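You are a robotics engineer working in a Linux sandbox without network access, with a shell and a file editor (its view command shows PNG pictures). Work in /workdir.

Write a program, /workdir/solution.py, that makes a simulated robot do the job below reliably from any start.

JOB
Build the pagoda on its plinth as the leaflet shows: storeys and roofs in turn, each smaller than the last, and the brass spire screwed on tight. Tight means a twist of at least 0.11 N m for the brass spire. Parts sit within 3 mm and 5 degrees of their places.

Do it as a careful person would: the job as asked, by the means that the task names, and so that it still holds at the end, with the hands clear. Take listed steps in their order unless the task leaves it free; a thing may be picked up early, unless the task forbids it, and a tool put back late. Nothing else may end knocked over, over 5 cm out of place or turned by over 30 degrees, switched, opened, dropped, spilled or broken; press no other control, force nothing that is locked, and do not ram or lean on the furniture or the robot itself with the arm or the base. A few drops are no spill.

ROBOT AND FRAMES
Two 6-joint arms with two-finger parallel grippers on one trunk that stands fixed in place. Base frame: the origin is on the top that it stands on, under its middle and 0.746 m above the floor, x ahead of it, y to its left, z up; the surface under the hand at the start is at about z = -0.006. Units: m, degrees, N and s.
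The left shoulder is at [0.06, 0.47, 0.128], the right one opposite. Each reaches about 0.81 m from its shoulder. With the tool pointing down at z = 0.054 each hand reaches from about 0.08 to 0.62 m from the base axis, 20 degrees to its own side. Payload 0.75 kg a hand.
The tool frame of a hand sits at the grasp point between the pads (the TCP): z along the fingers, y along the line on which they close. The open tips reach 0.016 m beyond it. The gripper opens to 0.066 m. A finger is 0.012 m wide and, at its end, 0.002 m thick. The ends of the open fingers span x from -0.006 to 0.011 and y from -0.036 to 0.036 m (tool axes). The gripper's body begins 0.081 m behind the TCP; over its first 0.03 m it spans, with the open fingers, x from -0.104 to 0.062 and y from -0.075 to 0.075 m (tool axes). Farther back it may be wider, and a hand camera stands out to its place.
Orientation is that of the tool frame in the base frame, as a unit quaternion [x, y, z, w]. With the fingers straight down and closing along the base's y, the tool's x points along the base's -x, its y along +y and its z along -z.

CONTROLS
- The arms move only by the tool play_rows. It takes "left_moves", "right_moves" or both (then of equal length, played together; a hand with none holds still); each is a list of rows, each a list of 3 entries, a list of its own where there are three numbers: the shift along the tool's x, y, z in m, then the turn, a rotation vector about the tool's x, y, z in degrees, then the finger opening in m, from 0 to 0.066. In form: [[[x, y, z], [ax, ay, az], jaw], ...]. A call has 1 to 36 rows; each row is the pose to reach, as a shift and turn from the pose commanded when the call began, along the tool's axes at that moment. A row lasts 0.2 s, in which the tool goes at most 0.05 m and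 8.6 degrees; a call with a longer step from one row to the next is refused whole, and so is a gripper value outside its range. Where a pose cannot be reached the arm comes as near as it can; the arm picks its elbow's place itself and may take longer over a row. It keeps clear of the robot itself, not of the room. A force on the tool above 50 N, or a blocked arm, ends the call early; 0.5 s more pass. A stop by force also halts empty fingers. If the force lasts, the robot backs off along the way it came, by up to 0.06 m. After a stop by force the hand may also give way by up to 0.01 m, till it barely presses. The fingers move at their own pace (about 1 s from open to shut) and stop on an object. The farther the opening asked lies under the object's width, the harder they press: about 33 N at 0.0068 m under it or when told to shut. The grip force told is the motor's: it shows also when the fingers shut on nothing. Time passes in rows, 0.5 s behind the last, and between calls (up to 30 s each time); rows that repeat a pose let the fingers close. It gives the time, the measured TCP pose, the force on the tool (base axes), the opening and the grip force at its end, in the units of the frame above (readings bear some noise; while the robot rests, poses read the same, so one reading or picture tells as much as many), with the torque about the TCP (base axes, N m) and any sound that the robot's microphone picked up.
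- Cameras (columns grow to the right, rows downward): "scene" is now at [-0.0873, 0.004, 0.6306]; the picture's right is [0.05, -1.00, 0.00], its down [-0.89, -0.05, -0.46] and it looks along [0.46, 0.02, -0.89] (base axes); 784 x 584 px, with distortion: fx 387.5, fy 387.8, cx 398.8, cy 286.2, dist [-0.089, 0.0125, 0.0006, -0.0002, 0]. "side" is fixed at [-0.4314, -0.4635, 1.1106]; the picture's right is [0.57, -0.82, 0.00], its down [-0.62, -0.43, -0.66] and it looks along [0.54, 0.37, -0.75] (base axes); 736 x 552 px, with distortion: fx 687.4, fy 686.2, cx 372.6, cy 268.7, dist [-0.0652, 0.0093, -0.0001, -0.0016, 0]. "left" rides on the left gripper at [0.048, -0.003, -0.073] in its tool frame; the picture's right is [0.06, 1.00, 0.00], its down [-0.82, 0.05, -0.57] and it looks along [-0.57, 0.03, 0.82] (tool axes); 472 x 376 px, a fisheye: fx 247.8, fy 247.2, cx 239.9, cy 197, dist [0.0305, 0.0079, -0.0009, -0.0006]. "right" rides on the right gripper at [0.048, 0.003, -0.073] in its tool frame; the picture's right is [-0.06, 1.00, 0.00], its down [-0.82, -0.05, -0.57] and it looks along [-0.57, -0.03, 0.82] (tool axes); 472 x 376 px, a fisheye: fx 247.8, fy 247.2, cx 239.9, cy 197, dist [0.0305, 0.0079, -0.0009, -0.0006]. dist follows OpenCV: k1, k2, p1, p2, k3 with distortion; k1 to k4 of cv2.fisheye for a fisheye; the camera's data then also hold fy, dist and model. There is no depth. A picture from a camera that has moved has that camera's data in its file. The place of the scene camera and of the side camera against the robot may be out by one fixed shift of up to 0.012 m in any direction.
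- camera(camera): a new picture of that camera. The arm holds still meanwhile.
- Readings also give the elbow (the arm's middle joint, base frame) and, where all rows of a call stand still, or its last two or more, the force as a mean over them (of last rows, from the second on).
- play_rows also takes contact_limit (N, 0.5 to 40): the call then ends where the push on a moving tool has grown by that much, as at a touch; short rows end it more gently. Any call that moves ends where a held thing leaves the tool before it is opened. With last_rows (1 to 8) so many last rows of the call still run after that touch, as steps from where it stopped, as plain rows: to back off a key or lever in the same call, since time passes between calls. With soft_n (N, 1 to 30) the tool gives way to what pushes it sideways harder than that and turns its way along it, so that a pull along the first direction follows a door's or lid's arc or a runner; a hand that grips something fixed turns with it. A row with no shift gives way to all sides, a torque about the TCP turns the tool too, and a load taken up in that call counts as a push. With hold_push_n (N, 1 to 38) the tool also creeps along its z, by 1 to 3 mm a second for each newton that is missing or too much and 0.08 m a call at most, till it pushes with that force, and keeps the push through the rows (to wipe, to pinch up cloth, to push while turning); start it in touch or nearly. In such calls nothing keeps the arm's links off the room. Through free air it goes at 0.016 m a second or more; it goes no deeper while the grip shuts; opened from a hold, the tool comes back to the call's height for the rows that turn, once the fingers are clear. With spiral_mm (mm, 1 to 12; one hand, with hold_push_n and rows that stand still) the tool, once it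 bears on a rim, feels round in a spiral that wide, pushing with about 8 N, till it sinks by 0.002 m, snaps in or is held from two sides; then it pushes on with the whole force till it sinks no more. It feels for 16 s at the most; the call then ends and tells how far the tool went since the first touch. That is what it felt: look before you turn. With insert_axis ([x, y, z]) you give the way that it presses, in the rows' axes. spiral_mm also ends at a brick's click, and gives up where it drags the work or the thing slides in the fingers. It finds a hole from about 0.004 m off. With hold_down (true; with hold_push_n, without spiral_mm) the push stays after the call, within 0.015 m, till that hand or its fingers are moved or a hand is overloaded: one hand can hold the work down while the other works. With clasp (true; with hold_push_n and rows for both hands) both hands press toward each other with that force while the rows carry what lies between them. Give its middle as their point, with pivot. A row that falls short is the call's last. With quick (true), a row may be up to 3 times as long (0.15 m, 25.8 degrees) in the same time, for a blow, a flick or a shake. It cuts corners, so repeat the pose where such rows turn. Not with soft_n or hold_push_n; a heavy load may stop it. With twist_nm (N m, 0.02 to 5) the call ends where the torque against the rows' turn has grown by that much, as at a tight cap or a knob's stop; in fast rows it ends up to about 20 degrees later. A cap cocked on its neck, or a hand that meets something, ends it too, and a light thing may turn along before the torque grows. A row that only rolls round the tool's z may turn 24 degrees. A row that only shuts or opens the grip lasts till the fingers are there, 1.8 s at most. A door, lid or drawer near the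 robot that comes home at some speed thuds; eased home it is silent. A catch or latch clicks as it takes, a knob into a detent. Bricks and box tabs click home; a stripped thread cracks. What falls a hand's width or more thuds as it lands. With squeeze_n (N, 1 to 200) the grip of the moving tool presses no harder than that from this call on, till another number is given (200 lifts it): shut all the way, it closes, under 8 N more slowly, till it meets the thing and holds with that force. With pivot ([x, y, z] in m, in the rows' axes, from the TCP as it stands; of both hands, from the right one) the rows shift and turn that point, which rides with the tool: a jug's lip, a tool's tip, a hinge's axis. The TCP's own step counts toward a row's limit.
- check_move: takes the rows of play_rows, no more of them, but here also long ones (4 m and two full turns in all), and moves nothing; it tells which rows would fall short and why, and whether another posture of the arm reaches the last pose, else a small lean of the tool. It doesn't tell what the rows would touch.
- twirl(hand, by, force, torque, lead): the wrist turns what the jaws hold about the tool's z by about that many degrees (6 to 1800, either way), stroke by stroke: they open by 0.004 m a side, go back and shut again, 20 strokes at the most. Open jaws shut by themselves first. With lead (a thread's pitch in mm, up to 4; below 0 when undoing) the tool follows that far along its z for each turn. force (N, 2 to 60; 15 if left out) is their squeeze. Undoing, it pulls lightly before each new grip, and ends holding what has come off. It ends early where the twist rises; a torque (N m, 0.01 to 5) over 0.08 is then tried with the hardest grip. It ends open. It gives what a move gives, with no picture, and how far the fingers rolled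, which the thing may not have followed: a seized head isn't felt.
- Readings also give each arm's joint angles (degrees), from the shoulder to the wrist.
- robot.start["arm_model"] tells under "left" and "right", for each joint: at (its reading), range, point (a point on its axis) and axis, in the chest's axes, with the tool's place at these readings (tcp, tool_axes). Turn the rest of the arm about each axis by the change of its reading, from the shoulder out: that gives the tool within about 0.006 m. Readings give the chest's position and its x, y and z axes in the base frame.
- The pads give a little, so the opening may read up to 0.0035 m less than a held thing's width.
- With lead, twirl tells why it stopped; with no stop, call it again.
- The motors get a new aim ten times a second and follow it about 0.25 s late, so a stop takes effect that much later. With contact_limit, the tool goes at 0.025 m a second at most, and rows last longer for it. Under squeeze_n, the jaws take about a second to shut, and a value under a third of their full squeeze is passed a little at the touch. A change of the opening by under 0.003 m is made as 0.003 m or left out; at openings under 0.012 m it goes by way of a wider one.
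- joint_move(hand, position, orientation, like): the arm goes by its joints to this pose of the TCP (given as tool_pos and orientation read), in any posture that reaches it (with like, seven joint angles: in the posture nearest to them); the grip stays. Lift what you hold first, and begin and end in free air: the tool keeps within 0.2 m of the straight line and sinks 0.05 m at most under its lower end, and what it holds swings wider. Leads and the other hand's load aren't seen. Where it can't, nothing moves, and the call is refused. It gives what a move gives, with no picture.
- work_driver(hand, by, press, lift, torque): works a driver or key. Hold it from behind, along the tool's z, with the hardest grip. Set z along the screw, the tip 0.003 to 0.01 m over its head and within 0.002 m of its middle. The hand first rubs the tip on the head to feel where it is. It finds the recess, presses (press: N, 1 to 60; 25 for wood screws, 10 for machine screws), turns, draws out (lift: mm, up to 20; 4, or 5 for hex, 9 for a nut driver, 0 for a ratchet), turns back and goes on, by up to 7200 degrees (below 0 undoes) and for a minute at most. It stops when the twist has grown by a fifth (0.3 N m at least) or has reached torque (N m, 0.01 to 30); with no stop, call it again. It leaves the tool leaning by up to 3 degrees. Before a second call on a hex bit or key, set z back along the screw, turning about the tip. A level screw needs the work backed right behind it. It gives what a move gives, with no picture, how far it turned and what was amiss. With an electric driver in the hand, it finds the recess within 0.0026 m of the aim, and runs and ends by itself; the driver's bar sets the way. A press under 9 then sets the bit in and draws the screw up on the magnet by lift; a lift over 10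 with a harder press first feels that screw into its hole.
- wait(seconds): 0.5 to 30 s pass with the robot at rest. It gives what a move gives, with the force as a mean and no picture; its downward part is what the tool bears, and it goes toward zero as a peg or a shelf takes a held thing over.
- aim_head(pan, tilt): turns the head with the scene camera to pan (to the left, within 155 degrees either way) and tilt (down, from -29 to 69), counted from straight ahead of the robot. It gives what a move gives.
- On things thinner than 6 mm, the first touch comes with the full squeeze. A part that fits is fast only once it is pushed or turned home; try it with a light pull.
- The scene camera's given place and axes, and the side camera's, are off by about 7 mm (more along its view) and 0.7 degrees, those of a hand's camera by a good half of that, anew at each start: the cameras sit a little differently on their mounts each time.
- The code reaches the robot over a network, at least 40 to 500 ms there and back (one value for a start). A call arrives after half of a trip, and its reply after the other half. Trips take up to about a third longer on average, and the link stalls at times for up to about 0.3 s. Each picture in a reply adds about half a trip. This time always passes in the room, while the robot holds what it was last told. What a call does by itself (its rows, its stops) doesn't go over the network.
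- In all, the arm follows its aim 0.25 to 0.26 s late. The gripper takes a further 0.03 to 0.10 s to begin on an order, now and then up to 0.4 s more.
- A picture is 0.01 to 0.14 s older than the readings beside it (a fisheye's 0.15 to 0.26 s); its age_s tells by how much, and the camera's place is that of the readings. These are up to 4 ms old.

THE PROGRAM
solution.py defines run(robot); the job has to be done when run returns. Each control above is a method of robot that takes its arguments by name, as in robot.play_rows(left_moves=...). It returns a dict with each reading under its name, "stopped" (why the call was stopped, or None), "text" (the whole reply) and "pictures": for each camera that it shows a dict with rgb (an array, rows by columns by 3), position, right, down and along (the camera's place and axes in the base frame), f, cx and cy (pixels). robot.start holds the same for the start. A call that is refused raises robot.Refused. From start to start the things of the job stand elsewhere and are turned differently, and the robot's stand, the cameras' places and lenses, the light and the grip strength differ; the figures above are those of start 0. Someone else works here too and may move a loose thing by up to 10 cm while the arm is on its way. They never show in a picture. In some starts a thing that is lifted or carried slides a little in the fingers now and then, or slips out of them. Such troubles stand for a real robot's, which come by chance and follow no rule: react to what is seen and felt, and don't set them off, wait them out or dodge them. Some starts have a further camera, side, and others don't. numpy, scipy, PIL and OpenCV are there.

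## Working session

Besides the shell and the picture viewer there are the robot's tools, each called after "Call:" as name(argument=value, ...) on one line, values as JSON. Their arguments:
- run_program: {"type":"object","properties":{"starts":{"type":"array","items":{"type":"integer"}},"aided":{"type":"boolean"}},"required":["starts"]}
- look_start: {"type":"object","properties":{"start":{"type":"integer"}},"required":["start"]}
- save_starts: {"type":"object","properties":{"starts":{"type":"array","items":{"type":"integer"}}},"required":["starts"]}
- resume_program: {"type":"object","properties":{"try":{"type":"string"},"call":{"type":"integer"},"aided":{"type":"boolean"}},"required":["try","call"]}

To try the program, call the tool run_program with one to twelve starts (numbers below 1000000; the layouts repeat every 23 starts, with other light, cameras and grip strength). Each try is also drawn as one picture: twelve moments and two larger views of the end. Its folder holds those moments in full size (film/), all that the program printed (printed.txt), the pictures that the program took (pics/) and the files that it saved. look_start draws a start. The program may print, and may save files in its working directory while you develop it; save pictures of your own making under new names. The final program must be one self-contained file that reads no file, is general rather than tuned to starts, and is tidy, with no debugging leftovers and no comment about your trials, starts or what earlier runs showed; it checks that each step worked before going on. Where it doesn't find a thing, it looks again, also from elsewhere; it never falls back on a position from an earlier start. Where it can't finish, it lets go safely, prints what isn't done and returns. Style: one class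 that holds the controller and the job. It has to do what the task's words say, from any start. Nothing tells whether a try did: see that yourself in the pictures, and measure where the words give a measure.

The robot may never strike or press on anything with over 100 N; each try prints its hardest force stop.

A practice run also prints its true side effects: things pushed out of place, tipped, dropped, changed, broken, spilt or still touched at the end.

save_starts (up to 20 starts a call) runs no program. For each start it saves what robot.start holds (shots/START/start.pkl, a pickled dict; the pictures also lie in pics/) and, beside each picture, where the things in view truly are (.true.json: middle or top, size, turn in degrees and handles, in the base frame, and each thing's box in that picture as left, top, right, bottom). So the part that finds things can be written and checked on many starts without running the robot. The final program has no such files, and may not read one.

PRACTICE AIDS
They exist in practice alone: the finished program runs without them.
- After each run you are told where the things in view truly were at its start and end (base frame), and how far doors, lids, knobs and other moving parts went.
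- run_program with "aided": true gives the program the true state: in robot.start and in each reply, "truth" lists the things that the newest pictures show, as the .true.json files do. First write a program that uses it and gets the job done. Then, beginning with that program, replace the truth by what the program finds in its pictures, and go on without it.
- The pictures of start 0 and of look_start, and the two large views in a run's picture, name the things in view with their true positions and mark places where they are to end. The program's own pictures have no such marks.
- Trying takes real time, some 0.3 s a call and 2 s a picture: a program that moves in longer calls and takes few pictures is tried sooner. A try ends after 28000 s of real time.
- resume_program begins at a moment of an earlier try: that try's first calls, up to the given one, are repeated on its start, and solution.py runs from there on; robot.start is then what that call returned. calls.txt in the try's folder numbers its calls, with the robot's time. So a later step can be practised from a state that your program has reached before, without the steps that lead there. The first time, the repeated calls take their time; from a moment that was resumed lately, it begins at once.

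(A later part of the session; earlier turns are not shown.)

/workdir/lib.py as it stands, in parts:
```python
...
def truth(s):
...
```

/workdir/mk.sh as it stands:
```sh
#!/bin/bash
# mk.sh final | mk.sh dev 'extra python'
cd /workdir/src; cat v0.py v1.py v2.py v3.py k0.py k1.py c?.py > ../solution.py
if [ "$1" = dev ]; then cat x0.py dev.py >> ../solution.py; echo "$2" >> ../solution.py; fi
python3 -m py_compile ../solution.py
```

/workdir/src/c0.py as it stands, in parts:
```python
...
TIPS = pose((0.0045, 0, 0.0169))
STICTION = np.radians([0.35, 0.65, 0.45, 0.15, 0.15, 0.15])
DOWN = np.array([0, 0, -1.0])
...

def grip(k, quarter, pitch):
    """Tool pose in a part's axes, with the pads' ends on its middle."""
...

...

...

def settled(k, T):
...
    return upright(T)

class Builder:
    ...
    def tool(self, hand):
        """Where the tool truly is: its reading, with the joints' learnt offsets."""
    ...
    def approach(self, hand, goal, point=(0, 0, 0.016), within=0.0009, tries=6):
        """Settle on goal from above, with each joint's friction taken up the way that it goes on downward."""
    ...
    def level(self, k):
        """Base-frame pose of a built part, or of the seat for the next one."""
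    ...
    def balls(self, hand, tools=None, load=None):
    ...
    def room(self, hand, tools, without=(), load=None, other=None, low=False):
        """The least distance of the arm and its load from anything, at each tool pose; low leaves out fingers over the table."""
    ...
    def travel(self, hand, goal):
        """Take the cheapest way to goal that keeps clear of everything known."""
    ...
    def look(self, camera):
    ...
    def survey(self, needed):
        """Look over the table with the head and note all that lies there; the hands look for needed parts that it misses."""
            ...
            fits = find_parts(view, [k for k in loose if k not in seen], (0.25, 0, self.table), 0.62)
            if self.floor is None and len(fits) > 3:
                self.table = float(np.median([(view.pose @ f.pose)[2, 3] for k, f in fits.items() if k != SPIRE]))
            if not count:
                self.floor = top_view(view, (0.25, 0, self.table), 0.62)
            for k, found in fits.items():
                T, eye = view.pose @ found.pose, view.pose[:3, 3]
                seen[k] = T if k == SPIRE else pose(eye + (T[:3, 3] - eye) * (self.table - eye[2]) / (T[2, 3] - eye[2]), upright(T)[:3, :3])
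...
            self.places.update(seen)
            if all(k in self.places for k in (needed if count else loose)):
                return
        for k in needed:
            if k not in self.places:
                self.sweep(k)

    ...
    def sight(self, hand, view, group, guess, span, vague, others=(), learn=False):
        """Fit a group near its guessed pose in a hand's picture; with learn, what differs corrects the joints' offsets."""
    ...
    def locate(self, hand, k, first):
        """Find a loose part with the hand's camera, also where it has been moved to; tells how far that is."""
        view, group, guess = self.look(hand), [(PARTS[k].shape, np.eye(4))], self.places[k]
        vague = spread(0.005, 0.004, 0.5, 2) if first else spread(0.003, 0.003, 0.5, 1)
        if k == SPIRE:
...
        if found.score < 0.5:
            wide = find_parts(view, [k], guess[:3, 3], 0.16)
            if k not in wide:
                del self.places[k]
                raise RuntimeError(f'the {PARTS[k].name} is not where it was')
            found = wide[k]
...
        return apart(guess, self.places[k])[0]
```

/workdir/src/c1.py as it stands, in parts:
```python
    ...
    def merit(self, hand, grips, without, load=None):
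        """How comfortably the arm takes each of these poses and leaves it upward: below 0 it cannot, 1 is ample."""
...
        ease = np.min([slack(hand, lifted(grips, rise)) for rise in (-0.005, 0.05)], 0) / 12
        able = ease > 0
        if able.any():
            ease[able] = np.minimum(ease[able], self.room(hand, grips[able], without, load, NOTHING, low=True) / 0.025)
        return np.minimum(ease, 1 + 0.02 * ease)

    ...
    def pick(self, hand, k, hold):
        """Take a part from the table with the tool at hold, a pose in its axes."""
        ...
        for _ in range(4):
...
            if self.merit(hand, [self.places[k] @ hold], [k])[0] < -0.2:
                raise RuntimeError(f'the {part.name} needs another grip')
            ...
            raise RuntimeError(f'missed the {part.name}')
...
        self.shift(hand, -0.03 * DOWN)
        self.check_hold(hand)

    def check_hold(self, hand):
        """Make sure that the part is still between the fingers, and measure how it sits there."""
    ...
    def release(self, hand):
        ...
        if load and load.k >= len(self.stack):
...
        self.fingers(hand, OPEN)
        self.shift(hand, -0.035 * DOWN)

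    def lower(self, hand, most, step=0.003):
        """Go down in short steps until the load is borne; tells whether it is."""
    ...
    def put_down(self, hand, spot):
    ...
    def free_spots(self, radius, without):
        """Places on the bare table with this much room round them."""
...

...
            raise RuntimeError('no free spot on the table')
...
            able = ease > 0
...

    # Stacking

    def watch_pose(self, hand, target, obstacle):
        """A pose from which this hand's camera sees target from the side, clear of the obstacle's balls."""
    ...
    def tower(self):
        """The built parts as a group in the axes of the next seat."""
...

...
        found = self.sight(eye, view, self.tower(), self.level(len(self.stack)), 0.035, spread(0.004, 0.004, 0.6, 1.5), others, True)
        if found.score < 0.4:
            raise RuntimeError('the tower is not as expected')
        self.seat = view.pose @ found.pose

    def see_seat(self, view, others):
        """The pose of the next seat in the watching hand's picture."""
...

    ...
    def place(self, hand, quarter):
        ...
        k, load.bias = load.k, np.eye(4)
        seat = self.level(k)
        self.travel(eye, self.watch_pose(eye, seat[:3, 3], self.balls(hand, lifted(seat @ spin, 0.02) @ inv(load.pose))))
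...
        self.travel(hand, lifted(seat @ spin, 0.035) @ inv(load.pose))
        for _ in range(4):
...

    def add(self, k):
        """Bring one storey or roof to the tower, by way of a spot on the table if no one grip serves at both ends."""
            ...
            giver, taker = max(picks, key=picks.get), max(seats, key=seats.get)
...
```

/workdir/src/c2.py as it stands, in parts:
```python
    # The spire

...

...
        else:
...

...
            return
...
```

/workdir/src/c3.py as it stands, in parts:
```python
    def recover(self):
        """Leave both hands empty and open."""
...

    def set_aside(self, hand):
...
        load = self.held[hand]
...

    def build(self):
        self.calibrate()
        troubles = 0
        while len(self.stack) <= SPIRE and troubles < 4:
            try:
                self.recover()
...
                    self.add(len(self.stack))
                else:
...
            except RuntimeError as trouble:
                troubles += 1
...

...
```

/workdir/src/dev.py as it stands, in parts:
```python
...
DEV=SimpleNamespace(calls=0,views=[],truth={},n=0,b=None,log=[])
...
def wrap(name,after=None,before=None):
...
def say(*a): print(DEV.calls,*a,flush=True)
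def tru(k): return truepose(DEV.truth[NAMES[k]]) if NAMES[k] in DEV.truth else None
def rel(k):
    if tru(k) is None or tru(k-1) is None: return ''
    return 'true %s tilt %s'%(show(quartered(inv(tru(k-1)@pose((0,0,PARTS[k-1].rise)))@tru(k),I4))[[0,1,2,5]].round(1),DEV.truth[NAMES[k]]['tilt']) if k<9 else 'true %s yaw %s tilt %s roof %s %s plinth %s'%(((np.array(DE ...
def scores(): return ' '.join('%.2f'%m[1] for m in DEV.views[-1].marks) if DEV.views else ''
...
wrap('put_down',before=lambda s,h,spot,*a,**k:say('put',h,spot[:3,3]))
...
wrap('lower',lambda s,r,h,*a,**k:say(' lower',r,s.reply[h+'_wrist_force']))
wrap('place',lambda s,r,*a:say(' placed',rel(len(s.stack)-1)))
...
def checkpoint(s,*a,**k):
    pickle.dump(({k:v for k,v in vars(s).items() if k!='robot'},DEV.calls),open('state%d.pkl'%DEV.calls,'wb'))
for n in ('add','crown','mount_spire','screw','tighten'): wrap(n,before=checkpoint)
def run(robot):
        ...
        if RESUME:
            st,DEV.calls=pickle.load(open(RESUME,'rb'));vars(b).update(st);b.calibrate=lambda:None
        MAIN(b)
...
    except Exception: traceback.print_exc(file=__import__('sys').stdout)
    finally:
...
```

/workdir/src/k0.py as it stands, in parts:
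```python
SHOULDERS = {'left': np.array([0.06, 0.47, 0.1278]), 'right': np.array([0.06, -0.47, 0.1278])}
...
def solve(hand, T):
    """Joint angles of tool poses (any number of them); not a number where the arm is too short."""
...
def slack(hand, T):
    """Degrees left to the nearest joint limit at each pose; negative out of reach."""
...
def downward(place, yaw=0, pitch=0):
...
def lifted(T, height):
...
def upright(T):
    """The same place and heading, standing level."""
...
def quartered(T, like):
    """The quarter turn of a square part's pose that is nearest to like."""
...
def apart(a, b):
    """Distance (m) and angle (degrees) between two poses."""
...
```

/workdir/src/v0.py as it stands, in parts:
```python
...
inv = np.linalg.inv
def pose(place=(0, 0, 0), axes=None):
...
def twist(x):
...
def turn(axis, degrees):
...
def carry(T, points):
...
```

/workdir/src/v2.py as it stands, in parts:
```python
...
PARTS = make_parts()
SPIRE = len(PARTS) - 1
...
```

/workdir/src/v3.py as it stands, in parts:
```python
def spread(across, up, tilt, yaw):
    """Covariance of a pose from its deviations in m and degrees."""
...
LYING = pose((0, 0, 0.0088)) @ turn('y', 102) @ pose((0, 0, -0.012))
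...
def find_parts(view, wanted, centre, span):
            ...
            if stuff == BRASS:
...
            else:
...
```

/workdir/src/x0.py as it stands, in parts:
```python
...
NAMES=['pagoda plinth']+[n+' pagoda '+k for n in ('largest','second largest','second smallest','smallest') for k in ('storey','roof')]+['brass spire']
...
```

Call:
run_program(starts=[0], aided=true)

```text
start 0: the program ran to its end; ended at 483 s after 294 calls; force stops 0; side effects: none; picture: runs/013_start0/film.png
truly, at the start (base frame, m): pagoda plinth middle [0.163, -0.02, 0.014], turned 166.0 degrees; largest pagoda storey middle [0.06, -0.274, 0.014], turned 168.0 degrees; largest pagoda roof middle [0.477, 0.429, 0.013], turned 164.0 degrees; second largest pagoda storey middle [0.312, 0.31, 0.014], turned 17.0 degrees; second largest pagoda roof middle [0.349, -0.035, 0.013], turned 53.0 degrees; second smallest pagoda storey middle [0.214, -0.262, 0.014], turned 155.0 degrees; second smallest pagoda roof middle [0.227, 0.208, 0.013], turned 72.0 degrees; smallest pagoda storey middle [0.543, 0.29, 0.014], turned 79.0 degrees; smallest pagoda roof middle [0.371, -0.3, 0.012], turned 157.0 degrees; brass spire middle [0.446, -0.126, 0.002], turned -88.0 degrees; pagoda leaflet middle [0.631, -0.016, 0.126], turned -106.0 degrees
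truly, at the end (base frame, m): pagoda plinth middle [0.163, -0.02, 0.014], turned 166.0 degrees; largest pagoda storey middle [0.163, -0.02, 0.045], turned 167.0 degrees; largest pagoda roof middle [0.164, -0.02, 0.074], turned 77.0 degrees; second largest pagoda storey middle [0.164, -0.02, 0.103], turned -14.0 degrees; second largest pagoda roof middle [0.164, -0.02, 0.132], turned 76.0 degrees; second smallest pagoda storey middle [0.164, -0.02, 0.161], turned 165.0 degrees; second smallest pagoda roof middle [0.163, -0.019, 0.19], turned -15.0 degrees; smallest pagoda storey middle [0.163, -0.019, 0.219], turned -14.0 degrees; smallest pagoda roof middle [0.163, -0.019, 0.247], turned 166.0 degrees; brass spire middle [0.446, -0.126, 0.002], turned -88.0 degrees; notebook middle [0.521, -0.6, 0.0], turned -107.0 degrees
0 [-61.   0. 132.  10.  41. -50.] t 303.9
189  locate left 6 moved 3.3 0.73 trim [-0.5  0.8 -0.8  3.5  1.6  0.6]
191  locate left 6 moved 0.4 0.75 trim 
198  tower right 0.60 [-0.5 -0.7 -0.4  0.1  0.1  0.4] [ 0.3 -0.4  0.3  1.  -2.5  1. ]
201  offset 0.55 0.60 [ 1.9 -2.4 37.8  0.1 -0.3  0.5] true [-2.7 -1.6 36.   0. ] tilt 1 [-2.6, 6.0, -3.4]
204  offset 0.58 0.59 [ 1.   0.6 13.5  0.4  0.3  0.4] true [-0.7 -1.2 12.   0. ] tilt 1 [1.2, -7.3, 2.9]
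208  offset 0.60 0.58 [-0.7  1.1 13.   0.4  0.5  0.5] true [-0.2  1.  12.  -1. ] tilt 1 [1.5, -6.8, 2.2]
212  offset 0.59 0.59 [ 0.3  0.6 14.3 -0.1  0.  -0.3] true [-1.2  0.7 12.  -2. ] tilt 2 [1.5, -7.8, 1.3]
218  lower True [1.2, -6.2, 3.9]
219  offset 0.64 0.49 [ 0.2  0.   1.5 -1.5 -1.2 -0.8] true [-0.2  1.  -1.  -1. ] tilt 2 [1.2, -6.2, 3.9]
222  placed true [-0.2  1.   0.  -1. ] tilt 0
226 survey [0, 7, 8, 9] [164. -19.  -7.] [0.163, -0.02, 0.014] 166.0
226 pick left 7 pitch 20 [-22.  27.  94.   6.  40. -15.] t 367.0
228  locate left 7 moved 5.0 0.81 trim [-0.6  0.7 -0.8  3.6  1.7  0.5]
232  locate left 7 moved 0.1 0.86 trim 
238  tower right 0.52 [-0.7 -0.9 -0.2  0.5  0.   0.4] [ 0.4 -0.4  0.3  1.  -2.6  0.9]
242  offset 0.72 0.57 [ 0.7 -2.  24.1 -0.1 -1.8  1.6] true [ 1.7  1.5 22.   2. ] tilt 2 [-0.1, 1.3, -2.7]
245  offset 0.71 0.58 [-0.8 -0.4 15.   0.2 -0.3 -0.2] true [ 0.  0. 13.  1.] tilt 1 [1.7, -6.2, 2.7]
248  offset 0.71 0.59 [ 0.5  0.1 14.   0.1  0.1 -0. ] true [-0.5  1.9 13.   1. ] tilt 0 [1.5, -6.1, 2.5]
254  lower True [1.9, -5.4, 2.2]
255  offset 0.71 0.54 [ 0.1 -0.2  0.2  0.   0.2 -0.4] true [ 1.   0.3  0.  -0. ] tilt 0 [1.9, -5.4, 2.2]
258  placed true [ 1.   0.3  0.  -0. ] tilt 0
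261 survey [0, 8, 9] [164. -19.  -7.] [0.163, -0.02, 0.014] 166.0
261 pick right 8 pitch 10 [ 25.   8. 122.  10.  44. -49.] t 425.9
263  locate right 8 moved 3.6 0.69 trim [ 0.3 -0.4  0.3  1.  -2.4  0.8]
266  locate right 8 moved 0.3 0.59 trim 
272  tower left 0.60 [-0.   0.3  1.4  0.   0.2 -0.8] [-0.6  0.8 -0.8  3.6  1.7  0.5]
275  offset 0.51 0.58 [-1.6  5.1 36.   0.2  1.6  0.4] true [-5.8 -1.6 34.   1. ] tilt 1 [-0.8, -5.7, -4.3]
279  offset 0.56 0.59 [ 0.5 -0.9 15.1 -0.3 -0.7  0.1] true [ 0.  0. 13. -0.] tilt 1 [0.6, 6.0, 1.7]
282  offset 0.53 0.59 [-1.   0.3 13.5  0.4 -0.1  0. ] true [-0.7 -1.2 12.   1. ] tilt 1 [1.3, 6.6, 3.5]
288  lower True [0.7, 5.1, 5.0]
289  offset 0.55 0.60 [-0.4  0.2  0.8  0.2 -0.9  0.3] true [ 0.  0. -1. -0.] tilt 1 [0.7, 5.1, 5.0]
292  placed true [ 0.  0.  0. -0.] tilt 0
294 end 483.3
```

```bash
cd /workdir; cat runs/013_start0/printed.txt | head -60
```

```text
15 survey [0, 1, 2, 3, 4, 5, 6, 7, 8, 9] [164. -19.  -7.] [0.163, -0.02, 0.014] 166.0
15 pick right 1 pitch 10 [ 92. -21. 155.  -4.  37.  18.] t 14.7
17  locate right 1 moved 4.0 0.73 trim [ 0.7 -0.2 -0.2  1.2 -2.2  0.9]
20  locate right 1 moved 0.6 0.77 trim 
27  tower left 0.57 [ 0.9  0.2  0.3  0.3 -0.   0. ] [ 0.   0.1 -0.1  2.6  0.8  1.7]
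30  offset 0.79 0.52 [-3.6  1.2 33.7 -0.5  0.3 -0.6] true [ 1.   4.4 32.  -0. ] tilt 1 [-1.7, -5.5, -1.0]
33  offset 0.76 0.53 [-0.9  1.  14.7  0.1 -0.3  0.5] true [ 0.7  1.2 13.   1. ] tilt 0 [0.4, 0.6, 1.1]
35  offset 0.76 0.53 [ 0.4 -0.4 14.4  0.1 -0.   0.4] true [-1.  -0.2 13.   1. ] tilt 1 [-0.2, 0.1, 0.4]
41  lower True [-0.5, -2.2, 11.8]
42  offset 0.79 0.55 [ 0.7  0.   1.3  0.2 -0.6  0.2] true [-0.7 -1.2  0.  -0. ] tilt 0 [-0.5, -2.2, 11.8]
45  placed true [ 0.2 -1.   0.  -0. ] tilt 0
49 survey [0, 2, 3, 4, 5, 6, 7, 8, 9] [164. -19.  -7.] [0.163, -0.02, 0.014] 166.0
49 pick left 2 pitch 10 [ -5.  16. 109.  -3.  45.  14.] t 70.9
51  locate left 2 moved 20.2 0.84 trim [-0.8  0.8 -1.1  2.8  1.4  1.4]
55  locate left 2 moved 35.2 0.05 0.86 trim 
Trying again: the roof 1 has been moved
57 survey [0, 2, 3, 4, 5, 6, 7, 8, 9] [164. -19.  -7.] [0.163, -0.02, 0.014] 166.0
57 pick left 2 pitch 10 [ -0.   9. 120.  -4.  42.  18.] t 85.7
59  locate left 2 moved 1.0 0.68 trim [-0.9  0.8 -1.1  3.2  1.5  0.9]
62  locate left 2 moved 0.8 0.73 trim 
69  tower right 0.65 [ 1.6 -0.  -0.   0.3  0.   1. ] [ 0.4 -0.3  0.1  1.  -2.6  0.8]
73  offset 0.58 0.66 [ 7.9 -5.4 34.1 -0.3 -1.8  0.6] true [-5.3 -7.5 31.   1. ] tilt 2 [-1.5, 5.3, -2.7]
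76  offset 0.55 0.55 [-0.  -0.4 15.4  0.3 -0.6  0.4] true [ 0.  0. 14.  1.] tilt 0 [0.3, -1.7, 1.1]
82  lower True [-0.5, 0.1, 5.9]
83  offset 0.58 0.50 [-0.6  0.   0.5  0.5 -0.5  0.1] true [ 0.  0. -1. -0.] tilt 0 [-0.5, 0.1, 5.9]
86  placed true [ 0.  0.  0. -0.] tilt 0
90 survey [0, 3, 4, 5, 6, 7, 8, 9] [164. -18.  -7.] [0.163, -0.02, 0.014] 166.0
90 pick left 3 pitch 10 [-28.  -1. 134. -11.  40.  52.] t 141.1
92  locate left 3 moved 2.1 0.66 trim [-0.9  0.8 -1.   3.4  1.4  0.5]
95  locate left 3 moved 0.4 0.73 trim 
102  tower right 0.52 [ 0.  -0.4  0.1  0.1 -0.1  0.5] [ 0.4 -0.3  0.2  0.9 -2.6  1. ]
105  offset 0.76 0.56 [ 5.7 -2.7 34.9 -0.2 -0.7  0.6] true [ 5.6 -1.7 34.   1. ] tilt 1 [-1.6, 6.4, -2.3]
111  offset 0.73 0.55 [ 0.   0.5 14.7 -0.2 -0.  -0.1] true [ 0.7  1.2 14.  -0. ] tilt 0 [0.6, -1.8, 1.4]
117  lower True [0.1, 0.0, 5.3]
118  offset 0.71 0.54 [-0.7  0.1  0.3  0.   0.8  0.2] true [-0.  0.  0. -0.] tilt 0 [0.1, 0.0, 5.3]
121  placed true [-0.  0.  0. -0.] tilt 0
125 survey [0, 4, 5, 6, 7, 8, 9] [164. -19.  -7.] [0.163, -0.02, 0.014] 166.0
125 pick right 4 pitch 10 [57. 33. 80. -1. 57.  3.] t 200.0
127  locate right 4 moved 2.1 0.77 trim [ 0.3 -0.2  0.2  1.  -2.4  0.8]
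130  locate right 4 moved 0.3 0.76 trim 
136  tower left 0.64 [-3.7  2.3  2.2 -0.  -0.  -0.1] [-0.6  0.8 -0.8  3.3  1.5  0.7]
139  offset 0.60 0.58 [ 0.2  1.  35.5 -0.4  1.4 -1.2] true [-1.  -0.2 34.  -1. ] tilt 1 [-1.7, -4.6, -2.4]
142  offset 0.62 0.59 [ 0.1  0.4 15.2  0.1  0.1  0.1] true [-1.  -0.2 13.   1. ] tilt 1 [-0.4, 1.5, 1.1]
148  lower True [0.0, 0.5, 12.2]
149  offset 0.67 0.46 [-0.1  1.2  1.2  0.  -0.1  0.2] true [-1.  -0.2 -1.   1. ] tilt 1 [0.0, 0.5, 12.2]
152  placed true [ 0.  0.  0. -0.] tilt 0
155 survey [0, 5, 6, 7, 8, 9] [164. -18.  -7.] [0.163, -0.02, 0.014] 166.0
155 pick right 5 pitch 10 [ 52.  -9. 144.   3.  35. -12.] t 250.7
157  locate right 5 moved 5.0 0.79 trim [ 0.3 -0.4  0.3  1.  -2.5  1. ]
160  locate right 5 moved 1.0 0.81 trim 
166  tower left 0.61 [-2.5  1.4  1.3  0.   0.1 -0.3] [-0.5  0.7 -0.7  3.3  1.5  0.8]
169  offset 0.74 0.63 [-1.6  3.8 35.1 -0.1  0.6 -0.8] true [-1.9  3.6 34.  -0. ] tilt 1 [-1.9, -4.8, -1.0]
173  offset 0.71 0.54 [ 0.3  0.4 16.2 -0.1 -0.4  0.2] true [-0.  0. 15.  1.] tilt 1 [-0.7, 1.0, 1.4]
180  lower True [-0.3, 0.2, 14.7]
181  offset 0.70 0.58 [ 0.5  0.4  0.6  0.3 -1.2 -0.1] true [-0.  0.  0. -0.] tilt 1 [-0.3, 0.2, 14.7]
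184  placed true [-0.  0.  0. -0.] tilt 0
187 survey [0, 6, 7, 8, 9] [164. -18.  -7.] [0.163, -0.02, 0.014] 166.0
187 pick left 6 pitch 10 [-61.   0. 132.  10.  41. -50.] t 303.9
189  locate left 6 moved 3.3 0.73 trim [-0.5  0.8 -0.8  3.5  1.6  0.6]
191  locate left 6 moved 0.4 0.75 trim 
```

```bash
cd /workdir && ls runs/013_start0/*.pkl && python3 - <<'E'
p='src/v3.py';s=open(p).read()
s=s.replace("guesses, doubt = [spot @ turn('z', a) @ LYING for a in range(-30, 31, 10)], spread(0.006, 0.006, 4, 4)",
"guesses, doubt = [spot @ turn('z', a) @ LYING for a in range(-30, 31, 10)] + [spot], spread(0.006, 0.006, 4, 4)")
open(p,'w').write(s)

p='src/c0.py';s=open(p).read()
s=s.replace('''def settled(k, T):
    return upright(T)
''','''def spire_grip(yaw, pitch):
    """Tool pose in the spire's axes: from the side with the pads' middle on its foot, from above with the wrist's axis."""
    return downward((0, 0, 0.009), yaw, pitch) @ pose((0, 0, 0.0045 if abs(pitch) > 45 else 0.006)) @ inv(TIPS) @ pose((0.004 * (abs(pitch) <= 45), 0, 0))

def lies(T):
    return T[2, 2] < 0.7

def settled(k, T):
    """The nearest pose in which a part can rest on a level top."""
    if k == SPIRE and lies(T):
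        resting = turn('z', np.degrees(np.arctan2(T[1, 2], T[0, 2]))) @ LYING
        return pose(carry(T, (0, 0, 0.009)) - 0.009 * resting[:3, 2], resting[:3, :3])
    return upright(T)
''')
s=s.replace('''        found = self.sight(hand, view, group, guess, 0.035 if first else 0.007, vague, learn=first)
''','''        if k == SPIRE:
            vague = spread(0.002, 0.004, 0.5, 0.5) + np.diag([0, 0.004, 0, np.radians(10 if first else 3) * lies(guess), 0, 0]) ** 2
        found = self.sight(hand, view, group, guess, 0.035 if first else 0.007, vague, learn=first and k != SPIRE)
''')
s=s.replace('''        self.places[k] = quartered(settled(k, view.pose @ found.pose), guess)
''','''        self.places[k] = quartered(settled(k, view.pose @ found.pose), guess)
        if lies(guess) != lies(self.places[k]):
            raise RuntimeError(f'the {PARTS[k].name} rests another way')
''')
s=s.replace('''            self.places.update(seen)
''','''            if SPIRE in seen and SPIRE in self.places and apart(seen[SPIRE], self.places[SPIRE])[0] < 0.04:
                seen[SPIRE] = self.places[SPIRE]
            self.places.update(seen)
''')
open(p,'w').write(s)

p='src/c1.py';s=open(p).read()
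s=s.replace("            above = part.rise + 0.006 - part.tips\n","            above = 0.02 if k == SPIRE else part.rise + 0.006 - part.tips\n")
s=s.replace("            self.places[load.k] = self.tool(hand) @ load.pose\n","            self.places[load.k] = settled(load.k, self.tool(hand) @ load.pose)\n")
a=s.index("    def relay_spot(");b=s.index("    # Stacking")
s=s[:a]+'''    def best_spot(self, k, rest, near, *needs):
        """A free pose on the table, turned from rest, that suits one grip out of each need, a list of (hand, hold)."""
        places = self.free_spots(1.42 * max(PARTS[k].half, 0.025) + 0.025, [k])
        if not len(places):
            raise RuntimeError('no free spot on the table')
        spots = np.array([pose(place) @ turn('z', yaw) @ rest for place in places for yaw in range(0, 360, 30)])
        ease = np.ones(len(spots))
        for need in needs:
            able = ease > 0
            ease[able] = np.minimum(ease[able], np.max([self.merit(hand, spots[able] @ hold, [k]) for hand, hold in need], 0))
        if ease.max() <= 0:
            raise RuntimeError(f'no spot on the table suits the {PARTS[k].name}')
        return spots[np.argmax(np.where(ease > 0, ease - 0.4 * np.linalg.norm(spots[:, :3, 3] - near, axis=1), -9))]

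'''+s[b:]
a=s.index("            spot = self.relay_spot(");b=s.index("    def recover(")
s=s[:a]+'''            hold = grip(k, picks[giver][1], giver[1])
            spot = self.best_spot(k, np.eye(4), (self.places[k] + self.places[0])[:3, 3] / 2, [(giver[0], hold)],
                                  [(taker[0], grip(k, quarter, taker[1])) for quarter in (0, 90, 180, 270)])
            self.pick(giver[0], k, hold)
            self.put_down(giver[0], spot)

'''+s[b:]
a=s.index("    def set_aside(");b=s.index("    def build(")
s=s[:a]+'''    def set_aside(self, hand):
        """Put the held part down on the handiest free spot."""
        load = self.held[hand]
        self.put_down(hand, self.best_spot(load.k, load.rest, self.tool(hand)[:3, 3], [(hand, inv(load.pose))]))

'''+s[b:]
s=s.replace("        self.held[hand] = SimpleNamespace(k=k, pose=inv(self.tool(hand)) @ self.places.pop(k))\n",
"        self.held[hand] = SimpleNamespace(k=k, rest=LYING if lies(self.places[k]) else np.eye(4), pose=inv(self.tool(hand)) @ self.places.pop(k))\n")
a=s.index("    def recover(")
tail=s[a:];s=s[:a]
open(p,'w').write(s)
open('src/c3.py','w').write(tail)
open('src/c2.py','w').write('''    # The spire

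    def spire_stance(self):
        """The hand, heading and least tilt of the tool with which the spire can be set on and turned."""
        seat, options = pose(self.level(SPIRE)[:3, 3]), []
        for hand, shoulder in SHOULDERS.items():
            out = seat[:3, 3] - shoulder
            yaw = np.degrees(np.arctan2(out[1], out[0]))
            for pitch in range(0, 33, 2):
                tools = [seat @ spire_grip(yaw + swing, pitch) for swing in (-30, 0, 30)] + [lifted(seat @ spire_grip(yaw, pitch), 0.02)]
                ease = min(slack(hand, tools).min() / 3, self.room(hand, tools, range(SPIRE + 1), other=NOTHING).min() / 0.015)
                options.append((min(ease, 1) - 0.01 * pitch - 0.01 * np.linalg.norm(out), hand, yaw, pitch))
        return max(options)[1:]

    def stand_spire(self, taker, pitch):
        """Stand the lying spire up by tipping the hand over; first lay it somewhere handier if need be."""
        T = self.places[SPIRE]
        slanted = [(hand, angle) for angle in (68, 73, 78) for hand in SHOULDERS]
        ease = [self.merit(hand, [T @ spire_grip(0, angle)], [SPIRE])[0] for hand, angle in slanted]
        if max(ease) > 0.4:
            hand, angle = slanted[int(np.argmax([min(e, 0.6) - 0.02 * angle for e, (_, angle) in zip(ease, slanted)]))]
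            hold, lean = spire_grip(0, angle), angle - 53
            rest = lifted(turn('y', lean), PARTS[SPIRE].half * np.sin(np.radians(lean)))
            needs = [(taker, inv(rest) @ spire_grip(yaw, pitch)) for yaw in (0, 90, 180, 270)]
        else:
            holds = [(hand, spire_grip(yaw, sign * angle)) for hand in SHOULDERS for yaw, sign in ((0, 1), (180, -1)) for angle in range(72, 133, 10)]
            hand, hold = max(holds, key=lambda option: self.merit(option[0], [T @ option[1]], [SPIRE])[0])
            rest, needs = LYING, [(side, spire_grip(0, 68)) for side in SHOULDERS]
        spot = self.best_spot(SPIRE, rest, T[:3, 3], [(hand, hold)], needs)
        self.pick(hand, SPIRE, hold)
        self.put_down(hand, spot)

    def crown(self):
        self.survey([SPIRE])
        hand, yaw, pitch = self.spire_stance()
        if lies(self.places[SPIRE]):
            self.stand_spire(hand, pitch)
            return
        holds = np.array([spire_grip(heading, pitch) for heading in range(0, 360, 15)])
        tools = self.places[SPIRE] @ holds
        ease = self.merit(hand, tools, [SPIRE]) - 0.1 * np.abs(np.nan_to_num(solve(hand, tools))[:, 5])
        self.pick(hand, SPIRE, holds[ease.argmax()])
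        self.mount_spire(hand, yaw, pitch)

    def mount_spire(self, hand, yaw, pitch):
        """Set the held spire on its stud, steering by this hand's own camera."""
        load, seat = self.held[hand], self.level(SPIRE)
        self.travel(hand, pose(seat[:3, 3] - 0.025 * DOWN) @ spire_grip(yaw, pitch))
        self.find_seat(hand, self.check_hold(hand), [(PARTS[SPIRE].shape, inv(self.mount[hand]) @ load.pose)])
        for attempt in range(7):
            offset = self.spire_offset(hand)
            lean = np.cross(offset[:3, 2], (0, 0, 1))
            if attempt and np.linalg.norm(offset[:2, 3]) < 0.0005 + 0.00015 * attempt and 0.0095 < offset[2, 3] < 0.016 and np.linalg.norm(lean) < 0.035:
                break
            hover = twist(np.r_[0, 0, 0.0125, lean]) @ pose(axes=offset[:3, :3])
            self.approach(hand, self.tool(hand) @ load.pose @ inv(offset) @ hover @ inv(load.pose), load.pose[:3, 3], 0.0007)
        self.screw(hand)

    def spire_offset(self, hand):
        view = self.check_hold(hand)
        seen = inv(self.mount[hand]) @ self.held[hand].pose
        return inv(self.see_seat(view, [(PARTS[SPIRE].shape, seen)])) @ seen

    def screw(self, hand):
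        self.lower(hand, 0.02, 0.002)
        self.spire_offset(hand)
        raise SystemExit

''')
p='src/c1.py';s=open(p).read()
a=s.index("    def watch(self");b=s.index("    def see_seat(")
s=s[:a]+'''    def find_seat(self, eye, view, others=()):
        """Search this hand's picture for the tower, and note where the next seat is."""
        found = self.sight(eye, view, self.tower(), self.level(len(self.stack)), 0.035, spread(0.004, 0.004, 0.6, 1.5), others, True)
        if found.score < 0.4:
            raise RuntimeError('the tower is not as expected')
        self.seat = view.pose @ found.pose

'''+s[b:]
s=s.replace("        self.watch(eye, self.balls(hand, lifted(self.level(k) @ spin, 0.02) @ inv(load.pose)))\n",
"""        seat = self.level(k)
        self.travel(eye, self.watch_pose(eye, seat[:3, 3], self.balls(hand, lifted(seat @ spin, 0.02) @ inv(load.pose))))
        self.find_seat(eye, self.look(eye))
""").replace("self.travel(hand, lifted(self.level(k) @ spin, 0.035) @ inv(load.pose))","self.travel(hand, lifted(seat @ spin, 0.035) @ inv(load.pose))")
s=s.replace("grips, alone = np.asarray(grips), (np.zeros((0, 3)), np.zeros(0))","grips = np.asarray(grips)").replace("load, alone, low","load, NOTHING, low")
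open(p,'w').write(s)
p='src/c0.py';s=open(p).read()
s=s.replace("DOWN = np.array([0, 0, -1.0])\n","DOWN = np.array([0, 0, -1.0])\nNOTHING = (np.zeros((0, 3)), np.zeros(0))\n")
open(p,'w').write(s)
p='src/c3.py';s=open(p).read()
s=s.replace("while len(self.stack) < SPIRE and","while len(self.stack) <= SPIRE and").replace("                self.add(len(self.stack))\n","""                if len(self.stack) < SPIRE:
                    self.add(len(self.stack))
                else:
                    self.crown()
""")
open(p,'w').write(s)
p='src/dev.py';s=open(p).read()
s=s.replace("for n in ('add','crown','screw','tighten')","for n in ('add','crown','mount_spire','screw','tighten')")
s=s.replace("except Exception: traceback","except SystemExit: checkpoint(b)\n    except Exception: traceback")
s=s.replace("if k<9 else 'true %s %s'%(DEV.truth[NAMES[9]],DEV.truth[NAMES[8]])","if k<9 else 'true %s yaw %s tilt %s roof %s %s plinth %s'%(((np.array(DEV.truth[NAMES[9]]['centre'])-tru(8)[:3,3]-(0,0,.0555))*1e3).round(),DEV.truth[NAMES[9]]['yaw'],DEV.truth[NAMES[9]]['tilt'],DEV.truth[NAMES[8]]['yaw'],DEV.truth[NAMES[8]]['tilt'],DEV.truth[NAMES[0]]['yaw'])")
s=s.replace("wrap('lower',","wrap('spire_offset',lambda s,r,h,*a,**k:say(' spire',scores(),(r[:3,3]*1e3).round(1),np.degrees(r[:2,2]).round(1),rel(9),s.reply[h+'_wrist_force'],s.reply[h+'_moment']))\nwrap('spire_stance',lambda s,r:say('stance',r))\nwrap('lower',")
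open(p,'w').write(s)
E
sed -n 255,262p runs/013_start0/calls.txt; ./mk.sh dev 'RESUME="/workdir/runs/013_start0/state258.pkl"'
```

```text
runs/013_start0/log.pkl
runs/013_start0/state121.pkl
runs/013_start0/state14.pkl
runs/013_start0/state152.pkl
runs/013_start0/state184.pkl
runs/013_start0/state222.pkl
runs/013_start0/state258.pkl
runs/013_start0/state45.pkl
runs/013_start0/state55.pkl
runs/013_start0/state86.pkl
255 413.0 s camera
256 414.8 s play_rows
257 416.5 s play_rows
258 416.6 s camera
259 421.5 s play_rows
260 425.9 s play_rows
261 426.0 s camera
262 430.7 s play_rows
```

Call:
resume_program(try="013_start0", call=258, aided=true)

```text
start 0: the program ran to its end; ended at 417 s after 0 calls; force stops 0; side effects: none; picture: runs/014_start0/film.png
truly, at the start (base frame, m): pagoda plinth middle [0.163, -0.02, 0.014], turned 166.0 degrees; largest pagoda storey middle [0.06, -0.274, 0.014], turned 168.0 degrees; largest pagoda roof middle [0.477, 0.429, 0.013], turned 164.0 degrees; second largest pagoda storey middle [0.312, 0.31, 0.014], turned 17.0 degrees; second largest pagoda roof middle [0.349, -0.035, 0.013], turned 53.0 degrees; second smallest pagoda storey middle [0.214, -0.262, 0.014], turned 155.0 degrees; second smallest pagoda roof middle [0.227, 0.208, 0.013], turned 72.0 degrees; smallest pagoda storey middle [0.543, 0.29, 0.014], turned 79.0 degrees; smallest pagoda roof middle [0.371, -0.3, 0.012], turned 157.0 degrees; brass spire middle [0.446, -0.126, 0.002], turned -88.0 degrees; pagoda leaflet middle [0.631, -0.016, 0.126], turned -106.0 degrees
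truly, at the end (base frame, m): pagoda plinth middle [0.163, -0.02, 0.014], turned 166.0 degrees; largest pagoda storey middle [0.163, -0.02, 0.045], turned 167.0 degrees; largest pagoda roof middle [0.164, -0.02, 0.074], turned 77.0 degrees; second largest pagoda storey middle [0.164, -0.02, 0.103], turned -14.0 degrees; second largest pagoda roof middle [0.164, -0.02, 0.132], turned 76.0 degrees; second smallest pagoda storey middle [0.164, -0.02, 0.161], turned 165.0 degrees; second smallest pagoda roof middle [0.163, -0.019, 0.19], turned -15.0 degrees; smallest pagoda storey middle [0.164, -0.019, 0.219], turned -15.0 degrees; smallest pagoda roof middle [0.371, -0.3, 0.012], turned 157.0 degrees; brass spire middle [0.446, -0.126, 0.002], turned -88.0 degrees
Traceback (most recent call last):
  File "solution.py", line 1311, in run
    MAIN(b)
    ~~~~^^^
  File "solution.py", line 1316, in <lambda>
    VERBOSE=False;RESUME=None;MAIN=lambda b:b.build()
                                            ~~~~~~~^^
  File "solution.py", line 1207, in build
    self.add(len(self.stack))
    ~~~~~~~~^^^^^^^^^^^^^^^^^
  File "solution.py", line 1270, in g
    if before: before(s,*a,**k)
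               ~~~~~~^^^^^^^^^^
  File "solution.py", line 1302, in checkpoint
    pickle.dump(({k:v for k,v in vars(s).items() if k!='robot'},DEV.calls),open('state%d.pkl'%DEV.calls,'wb'))
    ~~~~~~~~~~~^^^^^^^^^^^^^^^^^^^^^^^^^^^^^^^^^^^^^^^^^^^^^^^^^^^^^^^^^^^^^^^^^^^^^^^^^^^^^^^^^^^^^^^^^^^^^^^
AttributeError: Can't get local object 'run.<locals>.<lambda>'
258 end 0
```

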